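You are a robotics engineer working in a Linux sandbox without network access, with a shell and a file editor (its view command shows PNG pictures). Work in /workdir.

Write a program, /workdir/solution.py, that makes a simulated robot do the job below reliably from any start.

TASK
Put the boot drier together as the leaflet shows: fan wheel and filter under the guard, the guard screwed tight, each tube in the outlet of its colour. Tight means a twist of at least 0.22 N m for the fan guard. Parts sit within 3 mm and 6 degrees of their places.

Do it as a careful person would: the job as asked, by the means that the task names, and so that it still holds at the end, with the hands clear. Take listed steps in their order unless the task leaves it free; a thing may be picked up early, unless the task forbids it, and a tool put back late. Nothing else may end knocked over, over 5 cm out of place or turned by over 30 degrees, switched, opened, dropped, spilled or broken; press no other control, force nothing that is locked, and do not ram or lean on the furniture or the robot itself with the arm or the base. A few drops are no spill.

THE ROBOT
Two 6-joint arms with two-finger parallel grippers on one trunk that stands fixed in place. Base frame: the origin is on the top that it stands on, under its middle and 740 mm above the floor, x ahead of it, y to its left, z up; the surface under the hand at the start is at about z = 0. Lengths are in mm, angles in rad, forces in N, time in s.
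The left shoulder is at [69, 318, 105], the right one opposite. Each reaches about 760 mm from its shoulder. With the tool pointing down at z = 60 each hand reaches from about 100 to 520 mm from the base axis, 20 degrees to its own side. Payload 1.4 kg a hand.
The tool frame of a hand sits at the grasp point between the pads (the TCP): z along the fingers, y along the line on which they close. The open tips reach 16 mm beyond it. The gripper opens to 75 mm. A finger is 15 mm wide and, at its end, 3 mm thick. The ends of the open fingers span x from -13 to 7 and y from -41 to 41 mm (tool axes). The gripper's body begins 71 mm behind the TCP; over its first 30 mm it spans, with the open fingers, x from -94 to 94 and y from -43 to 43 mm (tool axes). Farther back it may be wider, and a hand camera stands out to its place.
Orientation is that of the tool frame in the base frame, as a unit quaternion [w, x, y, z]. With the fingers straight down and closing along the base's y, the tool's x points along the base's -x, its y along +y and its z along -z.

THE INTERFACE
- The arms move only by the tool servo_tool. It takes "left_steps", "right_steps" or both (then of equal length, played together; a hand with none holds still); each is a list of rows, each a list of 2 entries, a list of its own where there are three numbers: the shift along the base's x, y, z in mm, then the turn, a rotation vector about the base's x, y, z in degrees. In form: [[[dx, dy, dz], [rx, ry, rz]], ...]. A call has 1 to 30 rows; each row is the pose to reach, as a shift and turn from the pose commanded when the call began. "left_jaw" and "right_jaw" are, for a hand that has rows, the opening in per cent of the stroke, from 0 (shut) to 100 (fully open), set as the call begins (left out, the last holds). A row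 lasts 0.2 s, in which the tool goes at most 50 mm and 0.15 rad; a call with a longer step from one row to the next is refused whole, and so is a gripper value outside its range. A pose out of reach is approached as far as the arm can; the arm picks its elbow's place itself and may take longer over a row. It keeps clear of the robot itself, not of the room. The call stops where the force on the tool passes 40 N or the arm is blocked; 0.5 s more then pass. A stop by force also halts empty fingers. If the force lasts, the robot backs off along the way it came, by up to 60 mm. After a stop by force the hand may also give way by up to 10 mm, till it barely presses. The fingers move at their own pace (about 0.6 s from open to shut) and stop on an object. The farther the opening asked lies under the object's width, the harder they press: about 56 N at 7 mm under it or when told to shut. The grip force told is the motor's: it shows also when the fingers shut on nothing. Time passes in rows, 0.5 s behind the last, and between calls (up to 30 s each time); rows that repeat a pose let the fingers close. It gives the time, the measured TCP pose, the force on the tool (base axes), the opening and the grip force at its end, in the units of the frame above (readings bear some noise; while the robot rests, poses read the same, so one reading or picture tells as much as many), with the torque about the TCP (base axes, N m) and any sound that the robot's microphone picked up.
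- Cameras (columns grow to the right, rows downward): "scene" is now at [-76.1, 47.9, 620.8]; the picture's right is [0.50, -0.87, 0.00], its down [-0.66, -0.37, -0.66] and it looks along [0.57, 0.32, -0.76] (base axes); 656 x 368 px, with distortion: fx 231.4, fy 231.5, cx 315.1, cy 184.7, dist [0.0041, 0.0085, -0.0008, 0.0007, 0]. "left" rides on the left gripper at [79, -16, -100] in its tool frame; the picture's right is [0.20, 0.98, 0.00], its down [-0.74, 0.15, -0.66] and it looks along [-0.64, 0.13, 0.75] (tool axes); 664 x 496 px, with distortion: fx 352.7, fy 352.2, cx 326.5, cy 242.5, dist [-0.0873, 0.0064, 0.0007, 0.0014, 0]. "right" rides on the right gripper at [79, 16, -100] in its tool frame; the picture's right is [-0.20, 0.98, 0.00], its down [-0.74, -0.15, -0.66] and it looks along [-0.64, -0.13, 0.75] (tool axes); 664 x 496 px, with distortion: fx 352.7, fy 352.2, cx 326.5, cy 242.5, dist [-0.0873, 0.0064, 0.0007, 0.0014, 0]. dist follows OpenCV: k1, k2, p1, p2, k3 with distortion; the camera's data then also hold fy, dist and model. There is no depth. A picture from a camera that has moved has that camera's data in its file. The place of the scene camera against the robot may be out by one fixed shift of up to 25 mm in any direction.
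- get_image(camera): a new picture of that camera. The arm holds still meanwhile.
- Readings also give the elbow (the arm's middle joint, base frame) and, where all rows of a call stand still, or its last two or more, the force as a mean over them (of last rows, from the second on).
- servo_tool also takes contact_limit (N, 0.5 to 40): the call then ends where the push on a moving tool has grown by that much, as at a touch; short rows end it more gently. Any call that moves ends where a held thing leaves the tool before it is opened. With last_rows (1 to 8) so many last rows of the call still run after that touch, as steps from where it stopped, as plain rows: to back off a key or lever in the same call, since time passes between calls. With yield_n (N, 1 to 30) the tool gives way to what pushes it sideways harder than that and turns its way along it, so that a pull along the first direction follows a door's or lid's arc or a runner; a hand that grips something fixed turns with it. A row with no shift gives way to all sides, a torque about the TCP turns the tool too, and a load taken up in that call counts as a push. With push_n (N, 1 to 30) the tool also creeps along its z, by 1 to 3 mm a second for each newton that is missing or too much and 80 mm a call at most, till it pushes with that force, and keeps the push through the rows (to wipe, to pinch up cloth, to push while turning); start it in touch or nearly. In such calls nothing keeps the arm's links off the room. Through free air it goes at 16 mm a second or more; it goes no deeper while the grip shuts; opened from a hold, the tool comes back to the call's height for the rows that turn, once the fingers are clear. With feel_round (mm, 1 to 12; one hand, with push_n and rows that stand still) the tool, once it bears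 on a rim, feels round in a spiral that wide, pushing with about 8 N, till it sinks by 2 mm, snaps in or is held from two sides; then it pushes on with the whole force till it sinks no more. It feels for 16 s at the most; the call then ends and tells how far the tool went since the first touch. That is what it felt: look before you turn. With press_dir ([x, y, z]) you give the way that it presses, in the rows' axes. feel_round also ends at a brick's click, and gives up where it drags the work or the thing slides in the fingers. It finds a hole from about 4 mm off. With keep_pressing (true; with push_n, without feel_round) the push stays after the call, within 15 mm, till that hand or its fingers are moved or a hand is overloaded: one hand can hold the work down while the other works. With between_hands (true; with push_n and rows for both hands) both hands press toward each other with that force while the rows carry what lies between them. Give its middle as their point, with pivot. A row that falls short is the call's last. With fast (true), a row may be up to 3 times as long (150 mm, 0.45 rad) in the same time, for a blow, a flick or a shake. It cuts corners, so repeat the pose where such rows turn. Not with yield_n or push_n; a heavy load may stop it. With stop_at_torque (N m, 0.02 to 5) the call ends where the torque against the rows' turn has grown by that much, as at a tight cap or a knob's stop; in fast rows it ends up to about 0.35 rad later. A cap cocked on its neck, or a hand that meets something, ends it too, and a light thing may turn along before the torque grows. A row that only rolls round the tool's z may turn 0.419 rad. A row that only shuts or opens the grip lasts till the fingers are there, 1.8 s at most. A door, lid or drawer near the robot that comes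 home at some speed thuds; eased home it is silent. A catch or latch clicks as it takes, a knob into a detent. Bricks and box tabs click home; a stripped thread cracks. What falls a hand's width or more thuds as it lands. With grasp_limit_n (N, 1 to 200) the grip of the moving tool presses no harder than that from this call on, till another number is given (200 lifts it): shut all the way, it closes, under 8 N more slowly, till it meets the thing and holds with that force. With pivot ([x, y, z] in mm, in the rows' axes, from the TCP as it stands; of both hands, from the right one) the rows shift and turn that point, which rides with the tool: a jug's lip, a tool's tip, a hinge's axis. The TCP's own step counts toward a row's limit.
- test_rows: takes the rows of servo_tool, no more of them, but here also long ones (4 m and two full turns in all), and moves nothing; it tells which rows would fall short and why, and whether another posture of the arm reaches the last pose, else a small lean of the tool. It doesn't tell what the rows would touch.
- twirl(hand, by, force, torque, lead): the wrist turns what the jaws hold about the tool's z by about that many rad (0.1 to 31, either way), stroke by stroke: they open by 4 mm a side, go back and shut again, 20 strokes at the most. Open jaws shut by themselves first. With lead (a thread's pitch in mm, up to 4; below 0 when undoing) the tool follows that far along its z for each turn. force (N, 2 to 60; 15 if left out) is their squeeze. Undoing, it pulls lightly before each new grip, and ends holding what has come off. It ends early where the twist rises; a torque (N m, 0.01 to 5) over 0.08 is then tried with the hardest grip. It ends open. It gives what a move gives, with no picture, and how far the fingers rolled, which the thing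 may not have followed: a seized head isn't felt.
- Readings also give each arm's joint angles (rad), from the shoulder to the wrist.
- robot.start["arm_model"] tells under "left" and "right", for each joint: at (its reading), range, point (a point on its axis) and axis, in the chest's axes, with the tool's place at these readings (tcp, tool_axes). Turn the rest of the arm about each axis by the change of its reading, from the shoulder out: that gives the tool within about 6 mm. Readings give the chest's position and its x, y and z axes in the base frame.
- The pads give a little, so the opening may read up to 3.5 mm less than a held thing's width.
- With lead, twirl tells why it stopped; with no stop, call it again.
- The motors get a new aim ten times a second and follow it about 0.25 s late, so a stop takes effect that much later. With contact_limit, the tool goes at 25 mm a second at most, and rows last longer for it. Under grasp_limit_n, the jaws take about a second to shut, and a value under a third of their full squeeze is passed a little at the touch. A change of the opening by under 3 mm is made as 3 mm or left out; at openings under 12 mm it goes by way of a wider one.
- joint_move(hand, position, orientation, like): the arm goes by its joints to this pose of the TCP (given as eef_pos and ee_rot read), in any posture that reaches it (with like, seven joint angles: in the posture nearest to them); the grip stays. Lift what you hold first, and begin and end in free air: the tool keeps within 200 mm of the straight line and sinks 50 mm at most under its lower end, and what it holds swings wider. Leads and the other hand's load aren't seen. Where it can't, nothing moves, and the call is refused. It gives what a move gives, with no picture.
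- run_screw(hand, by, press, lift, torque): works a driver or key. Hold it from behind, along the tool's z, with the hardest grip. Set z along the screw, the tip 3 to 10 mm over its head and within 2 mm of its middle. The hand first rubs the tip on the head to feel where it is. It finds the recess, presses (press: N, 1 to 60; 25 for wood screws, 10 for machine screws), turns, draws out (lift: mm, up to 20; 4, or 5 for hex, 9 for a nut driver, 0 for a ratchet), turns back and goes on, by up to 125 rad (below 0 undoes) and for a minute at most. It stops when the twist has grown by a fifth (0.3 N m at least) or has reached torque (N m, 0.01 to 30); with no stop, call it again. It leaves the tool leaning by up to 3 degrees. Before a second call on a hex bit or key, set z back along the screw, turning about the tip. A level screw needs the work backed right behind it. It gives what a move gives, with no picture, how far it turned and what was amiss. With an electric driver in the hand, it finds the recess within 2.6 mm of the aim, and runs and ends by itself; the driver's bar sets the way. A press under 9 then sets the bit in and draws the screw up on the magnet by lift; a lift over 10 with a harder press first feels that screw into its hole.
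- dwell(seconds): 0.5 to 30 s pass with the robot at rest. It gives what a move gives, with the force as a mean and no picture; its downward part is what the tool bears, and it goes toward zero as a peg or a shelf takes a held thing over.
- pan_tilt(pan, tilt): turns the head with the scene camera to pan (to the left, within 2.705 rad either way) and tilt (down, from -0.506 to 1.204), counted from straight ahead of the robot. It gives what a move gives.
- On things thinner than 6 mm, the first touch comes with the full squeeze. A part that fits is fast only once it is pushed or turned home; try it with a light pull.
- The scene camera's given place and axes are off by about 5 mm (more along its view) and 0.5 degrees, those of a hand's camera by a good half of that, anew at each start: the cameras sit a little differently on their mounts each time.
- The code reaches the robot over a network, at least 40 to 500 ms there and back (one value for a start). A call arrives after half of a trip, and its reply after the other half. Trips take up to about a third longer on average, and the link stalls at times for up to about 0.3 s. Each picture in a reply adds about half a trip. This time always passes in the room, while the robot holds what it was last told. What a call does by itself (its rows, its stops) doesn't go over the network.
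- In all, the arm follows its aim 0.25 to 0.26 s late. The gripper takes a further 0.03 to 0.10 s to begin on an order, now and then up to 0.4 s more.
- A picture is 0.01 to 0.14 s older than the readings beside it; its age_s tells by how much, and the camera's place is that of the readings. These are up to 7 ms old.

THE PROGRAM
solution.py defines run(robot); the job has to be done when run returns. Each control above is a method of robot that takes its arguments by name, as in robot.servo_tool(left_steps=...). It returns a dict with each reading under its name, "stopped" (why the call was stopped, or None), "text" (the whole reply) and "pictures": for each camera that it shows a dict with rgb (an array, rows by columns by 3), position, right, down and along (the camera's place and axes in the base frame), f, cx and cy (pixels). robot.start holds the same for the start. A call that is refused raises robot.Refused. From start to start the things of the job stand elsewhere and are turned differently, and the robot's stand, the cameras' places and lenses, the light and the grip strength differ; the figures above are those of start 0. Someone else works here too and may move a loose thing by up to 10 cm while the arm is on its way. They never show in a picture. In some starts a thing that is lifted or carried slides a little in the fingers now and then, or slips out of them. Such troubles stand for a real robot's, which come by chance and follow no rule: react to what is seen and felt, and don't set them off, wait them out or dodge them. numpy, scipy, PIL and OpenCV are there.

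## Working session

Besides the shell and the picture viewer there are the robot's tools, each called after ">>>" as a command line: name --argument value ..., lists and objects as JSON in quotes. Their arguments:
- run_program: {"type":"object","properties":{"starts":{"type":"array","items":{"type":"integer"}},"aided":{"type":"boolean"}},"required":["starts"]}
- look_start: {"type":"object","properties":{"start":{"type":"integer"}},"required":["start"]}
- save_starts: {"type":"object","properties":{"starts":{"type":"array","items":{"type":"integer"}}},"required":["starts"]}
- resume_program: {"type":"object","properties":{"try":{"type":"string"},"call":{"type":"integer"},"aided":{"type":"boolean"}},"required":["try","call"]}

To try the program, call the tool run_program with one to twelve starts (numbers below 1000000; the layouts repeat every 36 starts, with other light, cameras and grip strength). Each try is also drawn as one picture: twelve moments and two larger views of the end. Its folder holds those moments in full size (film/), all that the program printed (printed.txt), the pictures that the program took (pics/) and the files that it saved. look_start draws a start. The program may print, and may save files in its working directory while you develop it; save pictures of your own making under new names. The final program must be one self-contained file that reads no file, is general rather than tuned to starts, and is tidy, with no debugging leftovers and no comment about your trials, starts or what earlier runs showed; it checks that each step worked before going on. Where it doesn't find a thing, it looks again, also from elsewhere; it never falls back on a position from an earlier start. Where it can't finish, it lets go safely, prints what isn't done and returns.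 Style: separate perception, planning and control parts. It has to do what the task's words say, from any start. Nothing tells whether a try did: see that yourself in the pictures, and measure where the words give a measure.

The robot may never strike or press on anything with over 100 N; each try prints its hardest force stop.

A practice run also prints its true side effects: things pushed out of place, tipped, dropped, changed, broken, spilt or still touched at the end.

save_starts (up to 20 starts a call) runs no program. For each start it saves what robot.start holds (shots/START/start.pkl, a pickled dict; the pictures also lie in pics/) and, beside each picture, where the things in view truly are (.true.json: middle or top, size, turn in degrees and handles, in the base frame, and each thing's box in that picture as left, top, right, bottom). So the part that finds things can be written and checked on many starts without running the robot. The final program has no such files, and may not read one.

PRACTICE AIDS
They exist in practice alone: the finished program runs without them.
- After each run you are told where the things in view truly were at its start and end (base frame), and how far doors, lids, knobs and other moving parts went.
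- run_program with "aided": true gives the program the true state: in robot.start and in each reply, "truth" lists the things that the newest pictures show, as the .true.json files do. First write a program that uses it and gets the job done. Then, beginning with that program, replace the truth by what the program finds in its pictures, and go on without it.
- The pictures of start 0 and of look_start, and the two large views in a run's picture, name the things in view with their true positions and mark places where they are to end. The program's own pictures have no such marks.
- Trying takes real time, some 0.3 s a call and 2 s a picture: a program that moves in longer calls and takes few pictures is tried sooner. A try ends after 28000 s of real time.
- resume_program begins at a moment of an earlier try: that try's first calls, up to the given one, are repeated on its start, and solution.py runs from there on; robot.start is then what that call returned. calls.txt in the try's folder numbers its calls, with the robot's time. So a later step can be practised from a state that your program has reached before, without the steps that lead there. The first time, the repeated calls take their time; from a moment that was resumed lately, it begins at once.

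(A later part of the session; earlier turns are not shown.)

>>> run_program --starts '[0,4,13,18,22,27]'

```text
start 0: the program ran to its end; ended at 282 s after 151 calls; force stops 0; side effects: airer pot0 is still touched; picture: runs/018_start0/film.png
truly, at the start (base frame, mm): fan wheel middle [381.0, 386.0, 10.0], turned -122.0 degrees; air filter middle [333.0, 331.0, 6.0], turned -120.0 degrees; charcoal pot middle [343.0, 433.0, 15.0], turned -97.0 degrees; charcoal pot middle [234.0, 355.0, 15.0], turned -172.0 degrees; glove tube middle [547.0, 583.0, 45.0], turned -95.0 degrees; glove nozzle middle [265.0, 28.0, 42.0], turned -115.0 degrees; boot tube middle [626.0, 576.0, 60.0], turned -95.0 degrees; boot nozzle middle [337.0, -6.0, 37.0], turned -115.0 degrees; boot tube middle [620.0, 506.0, 60.0], turned -95.0 degrees; boot nozzle middle [307.0, -69.0, 37.0], turned -115.0 degrees; glove tube middle [541.0, 513.0, 45.0], turned -95.0 degrees; glove nozzle middle [235.0, -35.0, 42.0], turned -115.0 degrees; fan guard middle [257.0, 274.0, 10.0], turned -127.0 degrees; nozzle holder middle [286.0, -21.0, 11.0], turned -115.0 degrees; tube board middle [583.0, 544.0, 11.0], turned -95.0 degrees
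truly, at the end (base frame, mm): air filter middle [433.0, 245.0, 72.0], turned -172.0 degrees; charcoal pot middle [481.0, 333.0, 101.0], turned -117.0 degrees; charcoal pot middle [234.0, 355.0, 15.0], turned -172.0 degrees; glove tube middle [547.0, 583.0, 45.0], turned -95.0 degrees; glove nozzle middle [265.0, 28.0, 42.0], turned -115.0 degrees; boot tube middle [626.0, 576.0, 60.0], turned -95.0 degrees; boot nozzle middle [337.0, -6.0, 37.0], turned -115.0 degrees; boot tube middle [620.0, 506.0, 60.0], turned -95.0 degrees; boot nozzle middle [307.0, -69.0, 37.0], turned -115.0 degrees; glove tube middle [541.0, 513.0, 45.0], turned -95.0 degrees; glove nozzle middle [235.0, -35.0, 42.0], turned -115.0 degrees; fan guard middle [433.0, 245.0, 71.0], turned 178.0 degrees; blower base middle [433.0, 245.0, 35.0], turned -168.0 degrees; tube board middle [583.0, 544.0, 11.0], turned -95.0 degrees; leaflet middle [722.0, 123.0, 133.0], turned -153.0 degrees; nozzle holder middle [286.0, -21.0, 11.0], turned -115.0 degrees
, SOCKET_TOP, DECK, 8 * DEG))
    ~~~~~~~~~^^^^^^^^^^^^^^^^^^^^^^^^^^^^^^^^^^^^^^^^^^^^^^^^^^^^^^^^^^^^
  File "solution.py", line 1906, in fill
    raise Mishap("gave up")
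<run_path>.Mishap: gave up

calls 152 mishaps ['the blower base is not where it was', 'the blower base is not where it was', 'the blower base is not where it was', 'the blower base is not where it was', 'the blower base is not where it was', 'gave up']

start 4: the program ran to its end; ended at 292 s after 177 calls; force stops 0; side effects: airer pot1 is still touched; picture: runs/018_start4/film.png
truly, at the start (base frame, mm): fan wheel middle [234.0, -161.0, 10.0], turned -55.0 degrees; air filter middle [284.0, -245.0, 6.0], turned -67.0 degrees; charcoal pot middle [156.0, -149.0, 15.0], turned -27.0 degrees; charcoal pot middle [310.0, -362.0, 15.0], turned -11.0 degrees; glove tube middle [162.0, 68.0, 45.0], turned -42.0 degrees; glove nozzle middle [633.0, -332.0, 42.0], turned -61.0 degrees; boot tube middle [215.0, 128.0, 60.0], turned -42.0 degrees; boot nozzle middle [704.0, -294.0, 37.0], turned -61.0 degrees; boot tube middle [267.0, 81.0, 60.0], turned -42.0 degrees; boot nozzle middle [737.0, -355.0, 37.0], turned -61.0 degrees; glove tube middle [214.0, 22.0, 45.0], turned -42.0 degrees; glove nozzle middle [667.0, -393.0, 42.0], turned -61.0 degrees; fan guard middle [357.0, -294.0, 10.0], turned -50.0 degrees; blower base middle [403.0, -134.0, 35.0], turned -45.0 degrees; tube board middle [215.0, 75.0, 11.0], turned -42.0 degrees; nozzle holder middle [685.0, -344.0, 11.0], turned -61.0 degrees
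truly, at the end (base frame, mm): air filter middle [398.0, -130.0, 72.0], turned -61.0 degrees; charcoal pot middle [156.0, -149.0, 15.0], turned -27.0 degrees; charcoal pot middle [301.0, -85.0, 103.0], turned 44.0 degrees; glove tube middle [162.0, 68.0, 45.0], turned -42.0 degrees; boot tube middle [215.0, 128.0, 60.0], turned -42.0 degrees; boot nozzle middle [704.0, -294.0, 37.0], turned -61.0 degrees; boot tube middle [267.0, 81.0, 60.0], turned -42.0 degrees; glove tube middle [214.0, 22.0, 45.0], turned -42.0 degrees; fan guard middle [398.0, -130.0, 71.0], turned -72.0 degrees; blower base middle [398.0, -130.0, 35.0], turned -65.0 degrees; tube board middle [215.0, 75.0, 11.0], turned -42.0 degrees; leaflet middle [557.0, 82.0, 133.0], turned -55.0 degrees
, SOCKET_TOP, DECK, 8 * DEG))
    ~~~~~~~~~^^^^^^^^^^^^^^^^^^^^^^^^^^^^^^^^^^^^^^^^^^^^^^^^^^^^^^^^^^^^
  File "solution.py", line 1906, in fill
    raise Mishap("gave up")
<run_path>.Mishap: gave up

calls 178 mishaps ['the fan guard does not go all the way in', 'the fan guard does not go all the way in', 'the blower base is not where it was', 'the blower base is not where it was', 'the blower base is not where it was', 'the blower base is not where it was', 'the blower base is not where it was', 'gave up']

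start 13: the program ran to its end; ended at 343 s after 197 calls; force stops 0; side effects: airer tube3 is still touched; picture: runs/018_start13/film.png
truly, at the start (base frame, mm): fan wheel middle [402.0, 382.0, 10.0], turned -159.0 degrees; air filter middle [370.0, 280.0, 6.0], turned -131.0 degrees; charcoal pot middle [567.0, 403.0, 15.0], turned -146.0 degrees; charcoal pot middle [296.0, 307.0, 15.0], turned -163.0 degrees; glove tube middle [774.0, 444.0, 45.0], turned -155.0 degrees; glove nozzle middle [148.0, 81.0, 42.0], turned -123.0 degrees; boot tube middle [808.0, 371.0, 60.0], turned -155.0 degrees; boot nozzle middle [215.0, 37.0, 37.0], turned -123.0 degrees; boot tube middle [744.0, 342.0, 60.0], turned -155.0 degrees; boot nozzle middle [176.0, -21.0, 37.0], turned -123.0 degrees; glove tube middle [710.0, 414.0, 45.0], turned -155.0 degrees; glove nozzle middle [109.0, 23.0, 42.0], turned -123.0 degrees; fan guard middle [293.0, 217.0, 10.0], turned -128.0 degrees; nozzle holder middle [162.0, 30.0, 11.0], turned -123.0 degrees; leaflet middle [701.0, 31.0, 133.0], turned -137.0 degrees
truly, at the end (base frame, mm): air filter middle [466.0, 197.0, 72.0], turned -143.0 degrees; charcoal pot middle [366.0, 147.0, 60.0], turned 169.0 degrees; charcoal pot middle [523.0, 296.0, 60.0], turned -167.0 degrees; glove tube middle [774.0, 444.0, 45.0], turned -155.0 degrees; glove nozzle middle [148.0, 81.0, 42.0], turned -123.0 degrees; boot tube middle [808.0, 371.0, 60.0], turned -155.0 degrees; boot nozzle middle [215.0, 37.0, 37.0], turned -123.0 degrees; boot tube middle [744.0, 342.0, 60.0], turned -155.0 degrees; boot nozzle middle [176.0, -21.0, 37.0], turned -123.0 degrees; glove tube middle [587.0, 275.0, 136.0], turned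 -167.0 degrees; glove nozzle middle [109.0, 23.0, 42.0], turned -123.0 degrees; fan guard middle [467.0, 198.0, 71.0], turned -142.0 degrees; blower base middle [467.0, 198.0, 35.0], turned -136.0 degrees; tube board middle [759.0, 393.0, 11.0], turned -155.0 degrees; leaflet middle [701.0, 31.0, 133.0], turned -137.0 degrees; nozzle holder middle [162.0, 30.0, 11.0], turned -123.0 degrees
OP, DECK, 8 * DEG))
             ~~~~~~~~~^^^^^^^^^^^^^^^^^^^^^^^^^^^^^^^^^^^^^^^^^^^^^^^^^^^^^^^^^^^^^
  File "solution.py", line 1906, in fill
    raise Mishap("gave up")
<run_path>.Mishap: gave up

calls 198 mishaps ['the blower base is not where it was', 'the blower base is not where it was', 'the blower base is not where it was', 'the blower base is not where it was', 'the blower base is not where it was', 'gave up']

start 18: the program ran to its end; ended at 180 s after 82 calls; force stops 0; side effects: airer filter is still touched; picture: runs/018_start18/film.png
truly, at the start (base frame, mm): fan wheel middle [321.0, 386.0, 10.0], turned -122.0 degrees; air filter middle [342.0, 295.0, 6.0], turned -133.0 degrees; charcoal pot middle [429.0, 442.0, 15.0], turned -131.0 degrees; charcoal pot middle [254.0, 196.0, 15.0], turned -130.0 degrees; glove tube middle [525.0, 587.0, 45.0], turned -107.0 degrees; glove nozzle middle [111.0, 178.0, 42.0], turned -141.0 degrees; boot tube middle [602.0, 563.0, 60.0], turned -107.0 degrees; boot nozzle middle [162.0, 116.0, 37.0], turned -141.0 degrees; boot nozzle middle [107.0, 72.0, 37.0], turned -141.0 degrees; glove tube middle [505.0, 520.0, 45.0], turned -107.0 degrees; glove nozzle middle [57.0, 134.0, 42.0], turned -141.0 degrees; fan guard middle [238.0, 285.0, 10.0], turned -157.0 degrees; blower base middle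 [431.0, 233.0, 35.0], turned -135.0 degrees; tube board middle [553.0, 542.0, 11.0], turned -107.0 degrees; leaflet middle [610.0, 9.0, 133.0], turned -155.0 degrees; nozzle holder middle [109.0, 125.0, 11.0], turned -141.0 degrees
truly, at the end (base frame, mm): fan wheel middle [431.0, 234.0, 55.0], turned -153.0 degrees; air filter middle [431.0, 233.0, 96.0], turned -126.0 degrees; charcoal pot middle [254.0, 196.0, 15.0], turned -130.0 degrees; glove nozzle middle [111.0, 178.0, 42.0], turned -141.0 degrees; boot nozzle middle [162.0, 116.0, 37.0], turned -141.0 degrees; boot tube middle [581.0, 496.0, 60.0], turned -107.0 degrees; boot nozzle middle [107.0, 72.0, 37.0], turned -141.0 degrees; glove nozzle middle [57.0, 134.0, 42.0], turned -141.0 degrees; fan guard middle [238.0, 285.0, 10.0], turned -157.0 degrees; blower base middle [431.0, 233.0, 35.0], turned -135.0 degrees; leaflet middle [610.0, 9.0, 133.0], turned -155.0 degrees; tube board middle [553.0, 542.0, 11.0], turned -107.0 degrees; nozzle holder middle [109.0, 125.0, 11.0], turned -141.0 degrees
OP - 4, 3 * DEG))
    ~~~~~~~~~^^^^^^^^^^^^^^^^^^^^^^^^^^^^^^^^^^^^^^^^^^^^^^^^^^^^^^^^^^^^^^^^^^^^^^^^
  File "solution.py", line 1906, in fill
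    raise Mishap("gave up")
<run_path>.Mishap: gave up

calls 83 mishaps ['the air filter stays on the rim', 'the air filter stays on the rim', 'the air filter stays on the rim', 'the air filter stays on the rim', 'the air filter stays on the rim', 'gave up']

start 22: the program ran to its end; ended at 388 s after 178 calls; force stops 0; side effects: airer pot0 is still touched; picture: runs/018_start22/film.png
truly, at the start (base frame, mm): fan wheel middle [346.0, 403.0, 10.0], turned -108.0 degrees; air filter middle [356.0, 308.0, 6.0], turned -138.0 degrees; charcoal pot middle [460.0, 415.0, 15.0], turned -117.0 degrees; charcoal pot middle [301.0, 238.0, 15.0], turned -127.0 degrees; glove tube middle [745.0, 476.0, 45.0], turned -152.0 degrees; glove nozzle middle [107.0, 149.0, 42.0], turned -131.0 degrees; boot tube middle [782.0, 405.0, 60.0], turned -152.0 degrees; boot nozzle middle [166.0, 96.0, 37.0], turned -131.0 degrees; boot tube middle [720.0, 372.0, 60.0], turned -152.0 degrees; boot nozzle middle [120.0, 43.0, 37.0], turned -131.0 degrees; glove tube middle [683.0, 443.0, 45.0], turned -152.0 degrees; glove nozzle middle [60.0, 96.0, 42.0], turned -131.0 degrees; fan guard middle [256.0, 297.0, 10.0], turned -136.0 degrees; leaflet middle [567.0, 39.0, 133.0], turned -131.0 degrees
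truly, at the end (base frame, mm): air filter middle [432.0, 233.0, 72.0], turned -162.0 degrees; charcoal pot middle [485.0, 333.0, 85.0], turned -127.0 degrees; charcoal pot middle [301.0, 238.0, 15.0], turned -127.0 degrees; glove nozzle middle [107.0, 149.0, 42.0], turned -131.0 degrees; boot tube middle [782.0, 405.0, 60.0], turned -152.0 degrees; boot nozzle middle [166.0, 96.0, 37.0], turned -131.0 degrees; boot tube middle [720.0, 372.0, 60.0], turned -152.0 degrees; boot nozzle middle [120.0, 43.0, 37.0], turned -131.0 degrees; glove nozzle middle [60.0, 96.0, 42.0], turned -131.0 degrees; fan guard middle [432.0, 233.0, 71.0], turned -164.0 degrees; blower base middle [432.0, 233.0, 35.0], turned -135.0 degrees; tube board middle [733.0, 424.0, 11.0], turned -152.0 degrees; leaflet middle [567.0, 39.0, 133.0], turned -131.0 degrees; nozzle holder middle [113.0, 96.0, 11.0], turned -131.0 degrees
, SOCKET_TOP, DECK, 8 * DEG))
    ~~~~~~~~~^^^^^^^^^^^^^^^^^^^^^^^^^^^^^^^^^^^^^^^^^^^^^^^^^^^^^^^^^^^^
  File "solution.py", line 1906, in fill
    raise Mishap("gave up")
<run_path>.Mishap: gave up

calls 179 mishaps ['the air filter is not where it was', 'the charcoal pot does not go all the way in', 'the charcoal pot does not go all the way in', 'the charcoal pot does not go all the way in', 'the charcoal pot does not go all the way in', 'the charcoal pot does not go all the way in', 'gave up']

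start 27: the program ran to its end; ended at 455 s after 337 calls; force stops 0; side effects: airer guard is still touched; picture: runs/018_start27/film.png
truly, at the start (base frame, mm): fan wheel middle [244.0, -264.0, 10.0], turned -75.0 degrees; air filter middle [335.0, -298.0, 6.0], turned -24.0 degrees; charcoal pot middle [184.0, -207.0, 15.0], turned -11.0 degrees; charcoal pot middle [554.0, -358.0, 15.0], turned -60.0 degrees; glove tube middle [77.0, -90.0, 45.0], turned -40.0 degrees; glove nozzle middle [650.0, -380.0, 42.0], turned -80.0 degrees; boot tube middle [129.0, -28.0, 60.0], turned -40.0 degrees; boot nozzle middle [729.0, -366.0, 37.0], turned -80.0 degrees; boot tube middle [182.0, -73.0, 60.0], turned -40.0 degrees; boot nozzle middle [741.0, -435.0, 37.0], turned -80.0 degrees; glove tube middle [131.0, -135.0, 45.0], turned -40.0 degrees; glove nozzle middle [662.0, -449.0, 42.0], turned -80.0 degrees; fan guard middle [369.0, -395.0, 10.0], turned -61.0 degrees; leaflet middle [563.0, 36.0, 133.0], turned -42.0 degrees
truly, at the end (base frame, mm): air filter middle [413.0, -207.0, 72.0], turned 98.0 degrees; charcoal pot middle [184.0, -207.0, 15.0], turned -11.0 degrees; charcoal pot middle [554.0, -358.0, 15.0], turned -60.0 degrees; glove tube middle [77.0, -90.0, 45.0], turned -40.0 degrees; glove nozzle middle [650.0, -380.0, 42.0], turned -80.0 degrees; boot tube middle [129.0, -28.0, 60.0], turned -40.0 degrees; boot nozzle middle [729.0, -366.0, 37.0], turned -80.0 degrees; boot tube middle [182.0, -73.0, 60.0], turned -40.0 degrees; boot nozzle middle [741.0, -435.0, 37.0], turned -80.0 degrees; glove tube middle [131.0, -135.0, 45.0], turned -40.0 degrees; glove nozzle middle [662.0, -449.0, 42.0], turned -80.0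 degrees; fan guard middle [413.0, -207.0, 71.0], turned 34.0 degrees; blower base middle [413.0, -207.0, 35.0], turned 46.0 degrees; leaflet middle [563.0, 36.0, 133.0], turned -42.0 degrees; tube board middle [130.0, -81.0, 11.0], turned -40.0 degrees; nozzle holder middle [695.0, -407.0, 11.0], turned -80.0 degrees
 67.3, -3 * DEG))
    ~~~~~~~~~^^^^^^^^^^^^^^^^^^^^^^^^^^^^^^^^^^^^^^^^^^^^^^^^^^^^^^^^^^^^^^^^^^^^^^^^
  File "solution.py", line 1906, in fill
    raise Mishap("gave up")
<run_path>.Mishap: gave up

calls 338 mishaps ['the air filter stays on the rim', 'the fan guard does not go all the way in', 'the fan guard does not go all the way in', 'the fan guard does not get tight', 'the blower base is not where it was', 'the blower base is not where it was', 'gave up']
```

```bash
cd /workdir; ls -d runs/018*
```

```text
runs/018_start0
runs/018_start13
runs/018_start18
runs/018_start22
runs/018_start27
runs/018_start4
```

```bash
cd /workdir && ls && wc -l src/*.py && ls dev && cat build.py
```

```text
build.py
dev
lst.py
mont.py
pics
runs
shots
solution.py
src
src_012
start0
  151 src/10_geometry.py
  179 src/20_solids.py
  122 src/25_things.py
   95 src/27_body.py
  170 src/30_view.py
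  114 src/33_search.py
  244 src/35_track.py
  215 src/40_world.py
  280 src/50_plan.py
  108 src/60_control.py
  247 src/70_job.py
 1925 total
b0.py
ba.py
cam.py
col.py
col2.py
crop.py
e2.py
e3.py
ed.py
em.py
fing.py
g.py
gam.py
hook.py
kfit.py
kin.py
lib.py
loc4.pkl
mot.py
obs.pkl
ov.py
plan_t.py
prof.py
reach.py
replay.py
self.py
shp.py
sv.py
t.py
x1.py
x1a.py
x2.py
import glob,sys
src=''.join(open(f).read() for f in sorted(glob.glob('/workdir/src/[1-8]*.py')))
if 'final' in sys.argv: src=''.join(l for l in src.splitlines(True) if '# DEV' not in l)
else:
    for f in sys.argv[1:]: src+='\n'+open(f).read()
    src+=open('/workdir/dev/hook.py').read()
compile(src,'solution.py','exec');open('/workdir/solution.py','w').write(src);print(len(src.splitlines()),'lines')
```

```bash
cd /workdir && cat src/00*.py src/10_geometry.py src/20_solids.py src/25_things.py
```

```text
"""Assembles the boot drier: fan wheel, filter, guard, charcoal pots, tubes and nozzles.

Parts of this file: geometry, models, perception, planning, control, and the job itself.
Lengths are in mm and angles in rad; poses are 4 x 4 matrices.
"""
import functools
import itertools

import cv2
import numpy as np
from scipy.spatial import ConvexHull
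from scipy.spatial.distance import cdist
from scipy.spatial.transform import Rotation

# ======================================================================================
# Geometry and arm kinematics
# ======================================================================================

DEG = np.pi / 180
UP = np.array([0.0, 0.0, 1.0])
HANDS = ("left", "right")
MIRROR = {"left": -1, "right": 1}
JOINT_LOW = np.array([-2.5, -1.53589, 0.03491, -1.53589, -1.53589, -2.05949])
JOINT_HIGH = np.array([2.5, 2.05949, 3.05433, 1.53589, 1.53589, 2.05949])
JOINT_AXES = [2, 1, 1, 1, 0, 2]
WRIST_TO_TCP = np.array([44.0, 0.0, 166.3])


def rot_x(a):
    c, s = np.cos(a), np.sin(a)
    return np.array([[1, 0, 0], [0, c, -s], [0, s, c]])


def rot_y(a):
    c, s = np.cos(a), np.sin(a)
    return np.array([[c, 0, s], [0, 1, 0], [-s, 0, c]])


def rot_z(a):
    c, s = np.cos(a), np.sin(a)
    return np.array([[c, -s, 0], [s, c, 0], [0, 0, 1]])


def rot_of(vector):
    return cv2.Rodrigues(np.array(vector, float))[0]


def rotvec(rot):
    return Rotation.from_matrix(rot).as_rotvec()


def pose(rot=None, at=(0, 0, 0)):
    out = np.eye(4)
    out[:3, 3] = at
    if rot is not None:
        out[:3, :3] = rot
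    return out


def inverse(frame):
    return pose(frame[:3, :3].T, -frame[:3, :3].T @ frame[:3, 3])


def apply(frame, points):
    return np.asarray(points, float) @ frame[:3, :3].T + frame[:3, 3]


def local(frame, points):
    return (np.asarray(points, float) - frame[:3, 3]) @ frame[:3, :3]


def shifted(frame, by):
    return pose(frame[:3, :3], frame[:3, 3] + by)


def nudged(frame, step):
    """The frame after a small shift and a turn about its own origin."""
    return pose(rot_of(step[3:]) @ frame[:3, :3], frame[:3, 3] + step[:3])


def difference(frame, origin):
    """The step that nudges origin into frame."""
    return np.r_[frame[:3, 3] - origin[:3, 3], rotvec(frame[:3, :3] @ origin[:3, :3].T)]


def unit(v):
    return v / np.maximum(np.linalg.norm(v, axis=-1, keepdims=True), 1e-9)


def length(v):
    return float(np.linalg.norm(v))


def turn_between(a, b):
    """The least rotation that takes direction a to direction b."""
    axis = np.cross(a, b)
    return rot_of(unit(axis) * np.arctan2(length(axis), a @ b))


def lean(frame):
    """The angle between a frame's z axis and the vertical."""
    return float(np.arccos(np.clip(frame[2, 2], -1, 1)))


def tool_rotation(heading, tilt):
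    """Fingers closing level, pointing down and tipped by tilt toward the heading."""
    return rot_z(heading) @ rot_y(np.pi - tilt)


def arm_foot(hand):
    return np.array([60.0, -300.0 * MIRROR[hand], 105.0])


def bearing(hand, point):
    way = point[:2] - arm_foot(hand)[:2]
    return float(np.arctan2(way[1], way[0]))


def link_frames(hand, q):
    """The frames of the six links and of the tool."""
    frames = [pose(rot_z(q[0]), arm_foot(hand))]
    for rot, at in ((rot_y(q[1]), (20, 0, 0)), (rot_y(q[2]), (0, 0, 264)),
                    (rot_y(q[3]), (-60, 0, 245)), (rot_x(q[4]), (0, 0, 74)),
                    (rot_z(q[5]), (0, 0, 0)), (None, WRIST_TO_TCP)):
        frames.append(frames[-1] @ pose(rot, at))
    return frames


def forward(hand, q):
    return link_frames(hand, q)[-1]


def solve_joints(hand, tool):
    """The joint angles for a tool pose regardless of their limits, or None if it is too far."""
    wrist = apply(tool, -WRIST_TO_TCP) - arm_foot(hand)
    swing = np.arctan2(wrist[1], wrist[0])
    m = rot_z(-swing) @ tool[:3, :3]
    pitch = (np.arctan2(m[0, 2], m[2, 2]) + 1.2) % (2 * np.pi) - 1.2
    out = np.hypot(wrist[0], wrist[1]) - 20 - 74 * np.sin(pitch)
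    up = wrist[2] - 74 * np.cos(pitch)
    upper, fore = 264.0, np.hypot(60, 245)
    cosine = (out * out + up * up - upper * upper - fore * fore) / (2 * upper * fore)
    if abs(cosine) > 1:
        return None
    bend = np.arccos(cosine)
    shoulder = np.arctan2(out, up) - np.arctan2(fore * np.sin(bend), upper + fore * cosine)
    elbow = bend + np.arctan2(60, 245)
    return np.array([swing, shoulder, elbow, pitch - shoulder - elbow,
                     np.arcsin(np.clip(-m[1, 2], -1, 1)), np.arctan2(m[1, 0], m[1, 1])])


# ======================================================================================
# Models: solids, the things of the job, and the robot's own body
# ======================================================================================


class Round:
    """A solid of revolution about z, given by its counter-clockwise section in (r, z).

    marks are circles (r, z) at which the colour changes; plain lists the faces of the
    section that do not have the solid's colour.
    """

    CELL = 0.25

    def __init__(self, section, colour=None, marks=(), plain=()):
        self.section = np.array(section, float)
        self.colour, self.marks = colour, marks
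        self.sides = np.roll(self.section, -1, 0) - self.section
        self.normals = unit(self.sides[:, ::-1] * [1, -1])
        self.radius, self.high = self.section.max(0)
        self.low = self.section[:, 1].min()
        self.middle = UP * (self.low + self.high) / 2
        self.extent = np.hypot(self.radius, (self.high - self.low) / 2)
        self.corners = np.vstack([compass(np.arange(10) * np.pi / 5) * r + UP * z
                                  for r, z in self.section if r > 0])
        self._table = self._distance_table()
        self.skin, self.skin_normals, faces = self._skin()
        self.painted = ~np.isin(faces, plain)

    def _distance_table(self):
        grid = np.stack(np.meshgrid(np.arange(0, self.radius + 1, self.CELL),
                                    np.arange(self.low - 1, self.high + 1, self.CELL),
                                    indexing="ij"), -1)
        nearest = np.full(grid.shape[:2], np.inf)
        inside = np.zeros(grid.shape[:2], bool)
        for start, side in zip(self.section, self.sides):
            if start[0] == 0 and side[0] == 0:
                continue
            away = grid - start
            along = np.clip(away @ side / (side @ side), 0, 1)
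            nearest = np.minimum(nearest, np.linalg.norm(away - along[..., None] * side, axis=-1))
            if side[1]:
                share = (away[..., 1] + 1e-4) / side[1]
                inside ^= (share >= 0) & (share < 1) & (away[..., 0] < share * side[0])
        return np.where(inside, -nearest, nearest)

    def _skin(self, spacing=4.5):
        points, normals, faces = [], [], []
        for face, (start, side, normal) in enumerate(zip(self.section, self.sides, self.normals)):
            for r, z in start + spread(length(side), spacing)[:, None] * side:
                if r > 0:
                    out = compass(2 * np.pi * spread(2 * np.pi * r, spacing))
                    points.append(out * r + UP * z)
                    normals.append(out * normal[0] + UP * normal[1])
                    faces += [face] * len(out)
        return np.vstack(points), np.vstack(normals), faces

    def distance(self, points):
        """The signed distance of points from the surface."""
        r, z = np.hypot(points[..., 0], points[..., 1]), points[..., 2]
        near_r, near_z = np.minimum(r, self.radius), np.clip(z, self.low, self.high)
        inner = self._table[np.rint(near_r / self.CELL).astype(int),
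                            np.rint((near_z - self.low + 1) / self.CELL).astype(int)]
        outer = np.hypot(r - near_r, z - near_z)
        return np.where(outer > 0, np.hypot(outer, np.maximum(inner, 0)), inner)

    def hides(self, points, eye):
        """Which points the solid hides from the eye."""
        way = unit(eye - points)
        along = ((self.middle - points) * way).sum(1)
        half = np.sqrt(np.maximum(self.extent ** 2 + along ** 2
                                  - ((self.middle - points) ** 2).sum(1), 0))
        start, end = np.maximum(along - half, 0), along + half
        hidden = end > start
        steps = np.linspace(start[hidden], end[hidden], int(self.extent * 1.5), axis=1)
        on_ray = points[hidden, None] + way[hidden, None] * steps[..., None]
        hidden[hidden] = (self.distance(on_ray) < -0.3).any(1)
        return hidden

    def outline(self, eye, spacing):
        """Points and tangents of the contours and colour marks as seen from the eye."""
        points, tangents = [np.empty((0, 3))], [np.empty((0, 3))]
        before = np.roll(self.normals, 1, 0)
        circles = [(corner, (a, b)) for corner, a, b in zip(self.section, before, self.normals)
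                   if corner[0] > 0 and a[0] * b[1] > a[1] * b[0]]
        for (r, z), faces in circles + [(mark, None) for mark in self.marks]:
            out = compass(2 * np.pi * spread(2 * np.pi * r, min(spacing, r / 2)))
            ring = out * r + UP * z
            keep = slice(None)
            if faces:
                a, b = (((out * n[0] + UP * n[1]) * (eye - ring)).sum(1) for n in faces)
                keep = a * b < 0
            points.append(ring[keep])
            tangents.append(out[keep][:, [1, 0, 2]] * [-1, 1, 0])
        eye_r, eye_angle = max(np.hypot(eye[0], eye[1]), 1e-6), np.arctan2(eye[1], eye[0])
        for start, side, normal in zip(self.section, self.sides, self.normals):
            if normal[0] > 0.05 and length(side) > spacing / 2:
                r, z = (start + spread(length(side), spacing)[:, None] * side).T
                cosine = (r - normal[1] * (eye[2] - z) / normal[0]) / eye_r
                keep = abs(cosine) < 1
                for sign in (-1, 1):
                    out = compass(eye_angle + sign * np.arccos(cosine[keep]))
                    points.append(out * r[keep, None] + UP * z[keep, None])
                    tangents.append(unit(out * side[0] + UP * side[1]))
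        return np.vstack(points), np.vstack(tangents)


class Convex:
    """The convex hull of some corners; with front, only the face toward it has the colour."""

    def __init__(self, corners, colour=None, spacing=12.0, front=None):
        self.corners, self.colour = np.array(corners, float), colour
        hull = ConvexHull(self.corners)
        self.planes = np.unique(hull.equations.round(5), axis=0)
        self.middle = (self.corners.min(0) + self.corners.max(0)) / 2
        self.extent = np.linalg.norm(self.corners - self.middle, axis=1).max()
        self.edges = []
        for face, neighbours in enumerate(hull.neighbors):
            for corner, other in enumerate(neighbours):
                a, b = hull.equations[[face, other], :3]
                if other > face and a @ b < 0.9999:
                    self.edges.append((*self.corners[np.delete(hull.simplices[face], corner)], a, b))
        self.skin, self.skin_normals = self._skin(hull, spacing)
        self.painted = self.skin_normals @ front > 0.7 if front else np.ones(len(self.skin), bool)
        rims = [a + spread(length(b - a), spacing)[:, None] * (b - a) for a, b, _, _ in self.edges]
        self.cloud = np.vstack([self.skin, self.corners, *rims])

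    def _skin(self, hull, spacing):
        points, normals = [], []
        for (a, b, c), plane in zip(self.corners[hull.simplices], hull.equations):
            u, v = np.meshgrid(spread(length(b - a), spacing), spread(length(c - a), spacing))
            keep = u + v <= 1
            points.append(a + u[keep, None] * (b - a) + v[keep, None] * (c - a))
            normals.append(np.tile(plane[:3], (keep.sum(), 1)))
        return np.vstack(points), np.vstack(normals)

    def distance(self, points):
        """The signed distance of points from the surface; too small near edges."""
        return (points @ self.planes[:, :3].T + self.planes[:, 3]).max(-1)

    def hides(self, points, eye):
        """Which points the solid hides from the eye."""
        height = points @ self.planes[:, :3].T + self.planes[:, 3] + 0.3
        rate = (eye - points) @ self.planes[:, :3].T + 1e-9
        crossing = -height / rate
        return (np.where(rate < 0, crossing, 0).max(1).clip(0)
                < np.where(rate > 0, crossing, 1).min(1).clip(max=1))

    def outline(self, eye, spacing):
        """Points and tangents of the contour as seen from the eye."""
        points, tangents = [np.empty((0, 3))], [np.empty((0, 3))]
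        for a, b, one, other in self.edges:
            if (one @ (eye - a)) * (other @ (eye - a)) < 0:
                shares = spread(length(b - a), spacing)
                points.append(a + shares[:, None] * (b - a))
                tangents.append(np.tile(unit(b - a), (len(shares), 1)))
        return np.vstack(points), np.vstack(tangents)


def spread(total, spacing):
    """Even shares between 0 and 1 that lie about spacing apart on a stretch of total."""
    count = max(1, int(round(total / spacing)))
    return (np.arange(count) + 0.5) / count


def compass(angles):
    return np.stack([np.cos(angles), np.sin(angles), np.zeros_like(angles)], -1)


def box_corners(xs, ys, zs, bevel=0.0):
    corners = np.array(list(itertools.product(xs, ys, zs)), float)
    inward = np.sign(corners.mean(0) - corners) * bevel
    return np.vstack([corners + inward * (1 - axis) for axis in np.eye(3)]) if bevel else corners


def sleeve(inner, outer, low, high, colour=None):
    return Round([(inner, low), (outer, low), (outer, high), (inner, high)], colour)


class Kind:
    """A kind of thing: its solids, each with its offset, and how it can be held.

    grips lists, the best first: the height of the grip on the axis, the width there, and how
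    far beyond the TCP the pads take it. tilts is the range of the fingers' angle to the axis.
    """

    def __init__(self, name, solids, grips=(), tilts=(-20, 90), tracked=True):
        self.name, self.grips, self.tilts, self.tracked = name, grips, tilts, tracked
        pairs = [solid if isinstance(solid, tuple) else (solid, (0, 0)) for solid in solids]
        self.pieces = [(solid, np.array([*at, 0.0])) for solid, at in pairs]
        self.colour = self.pieces[0][0].colour
        self.skin = np.vstack([solid.skin + at for solid, at in self.pieces])
        self.height = self.skin[:, 2].max()
        self.radius = np.hypot(self.skin[:, 0], self.skin[:, 1]).max()
        self.extent = np.hypot(self.radius, self.height / 2)

    def rests(self):
        """The poses in which a round part can lie still on a level surface."""
        corners = np.vstack([solid.corners for solid, _ in self.pieces])
        half = np.c_[np.hypot(corners[:, 0], corners[:, 1]), corners[:, 2]]
        hull = ConvexHull(np.vstack([half, half * [-1, 1]]).round(2))
        rests = []
        for (a, b), (r, z, offset) in zip(hull.points[hull.simplices], hull.equations):
            share = ([0, self.skin[:, 2].mean()] - a) @ (b - a) / length(b - a) ** 2
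            if r > -1e-6 and 0 < share < 1 and length(b - a) > 6:
                rests.append(pose(rot_y(np.pi - np.arctan2(r, z)), -offset * UP))
        return rests


class Thing:
    """A thing in the room with its estimated pose; the origin is the middle of its foot."""

    def __init__(self, kind, frame, carrier=None):
        self.kind, self.frame, self.carrier = kind, frame, carrier

    @property
    def foot(self):
        return self.frame[:3, 3]

    @property
    def axis(self):
        return self.frame[:3, 2]

    @property
    def middle(self):
        return self.foot + self.axis * self.kind.height / 2

    def nudge(self, step):
        self.frame = nudged(self.frame, step)

    def pieces(self, frame=None):
        frame = self.frame if frame is None else frame
        return [(solid, frame @ pose(at=at)) for solid, at in self.kind.pieces]


def fan_blades():
    blade = box_corners((6, 21.5), (-5.1, 5.1), (-0.7, 0.7)) @ rot_x(42 * DEG).T + UP * 5.3
    return [Convex(blade @ rot_z(k * np.pi / 3).T, "orange", 4.0) for k in range(6)]


DECK = 45.0
THREAD_LEAD = 2.0 / (2 * np.pi)
WELL_AT, WELL_TOP, SHAFT_TOP = (0.0, 0.9), 70.0, 62.0
SOCKETS_AT, SOCKET_TOP = ((-108.2, -32.6), (108.2, -32.6)), 54.4
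BOOT_OUTLETS_AT = ((-77.5, 27.0), (77.5, 27.0))
GLOVE_OUTLETS_AT, OUTLET_TOP = ((-140.8, 27.0), (140.8, 27.0)), 65.5

BASE = Kind("blower base", [
    Convex(box_corners((-169.6, 169.6), (-59.5, 59.5), (0, DECK), 2.3), "dark"),
    (sleeve(24.0, 26.4, DECK, WELL_TOP), WELL_AT),
    (Round([(0, DECK), (2.2, DECK), (2.2, SHAFT_TOP), (0, SHAFT_TOP)]), WELL_AT),
    *[(sleeve(12.4, 15.4, DECK, SOCKET_TOP), at) for at in SOCKETS_AT],
    *[(sleeve(15.6, 19.05, DECK, OUTLET_TOP, "blue"), at) for at in BOOT_OUTLETS_AT],
    *[(sleeve(15.6, 19.05, DECK, OUTLET_TOP, "yellow"), at) for at in GLOVE_OUTLETS_AT]])
WHEEL = Kind("fan wheel", [
    Round([(3.2, 0), (7, 0), (7, 20), (3.2, 20)], "orange", [(3.2, 20)], [3]), *fan_blades()],
    [(16.5, 14, 11)], (10, 30))
FILTER = Kind("air filter", [
    Round([(0, 0), (22.6, 0), (22.6, 4), (26, 4), (26, 11.4), (25.4, 12), (19, 12), (0, 12)],
          "green", [(19.05, 12.2)], [0, 6])],
    [(9.5, 52, 11.5)], (-10, 20))
GUARD = Kind("fan guard", [
    Round([(26.8, 0), (29.9, 0), (29.9, 15.5), (29.1, 18.5), (0, 18.5), (0, 16), (26.8, 16)], "dark")],
    [(11.5, 60, 7)], (0, 0))
POT = Kind("charcoal pot", [
    Round([(0, 0), (11, 0), (12, 1), (12, 29), (11, 30), (9, 30), (0, 30)], "red", [(9, 30)], [5])],
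    [(22, 24, 6)], (-20, 60))
BOOT_TUBE = Kind("boot tube", [sleeve(12.1, 14.9, 0, 100, "blue")],
                 [(65, 29.8, 4), (78, 29.8, 5), (90, 29.8, 8)])
GLOVE_TUBE = Kind("glove tube", [sleeve(12.1, 14.9, 0, 70, "yellow")],
                  [(50, 29.8, 4), (62, 29.8, 8)])
BOOT_NOZZLE = Kind("boot nozzle", [
    Round([(0, 0), (11.6, 0), (11.6, 16), (16.1, 16), (16.1, 28), (24, 36.2), (24, 50), (17.2, 58.9),
           (7.6, 61.8), (0, 61.8)], "white", [(24.2, z) for z in (40, 42, 45, 47)], [0, 2, 3, 4, 5])],
    [(44, 48, 6)])
GLOVE_NOZZLE = Kind("glove nozzle", [
    Round([(0, 0), (11.6, 0), (11.6, 16), (16.1, 16), (15.8, 31), (7, 67.8), (3.9, 71), (0, 71)],
          "grey", [(16.2, z) for z in (20, 22, 25, 27)], [0, 2, 3])],
    [(27, 32, 8), (36, 32, 7), (46, 28, 7)])
TUBE_BOARD = Kind("tube board", [
    Convex(box_corners((-65, 65), (-70, 70), (0, 10)), "wood"),
    *[(Round([(0, 10), (11, 10), (11, 21), (0, 21)]), at)
      for at in itertools.product((-35, 35), (-40, 40))]], tracked=False)
NOZZLE_HOLDER = Kind("nozzle holder", [Convex(box_corners((-65, 65), (-70, 70), (0, 22)), "wood")],
                     tracked=False)
LEAFLET = Kind("leaflet", [
    Convex([(x, y, z) for x in (-210, 210) for y, z in ((-96, 0), (-92, 0), (44, 265), (48, 265))],
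           "print", 30.0, front=(0, -1, 0)),
    Convex([(x, y, z) for x in (-150, 150) for y, z in ((-92, 0), (96, 0), (20, 210))], spacing=60.0)],
    tracked=False)


def rack_places(glove_kind, boot_kind, height):
    return [(kind, np.array([x, y, height]))
            for kind, y in ((glove_kind, -40), (boot_kind, 40)) for x in (-35, 35)]


RACKED = {TUBE_BOARD: rack_places(GLOVE_TUBE, BOOT_TUBE, 10.0),
          NOZZLE_HOLDER: rack_places(GLOVE_NOZZLE, BOOT_NOZZLE, 6.0)}
cat: 'src/00*.py': No such file or directory
```

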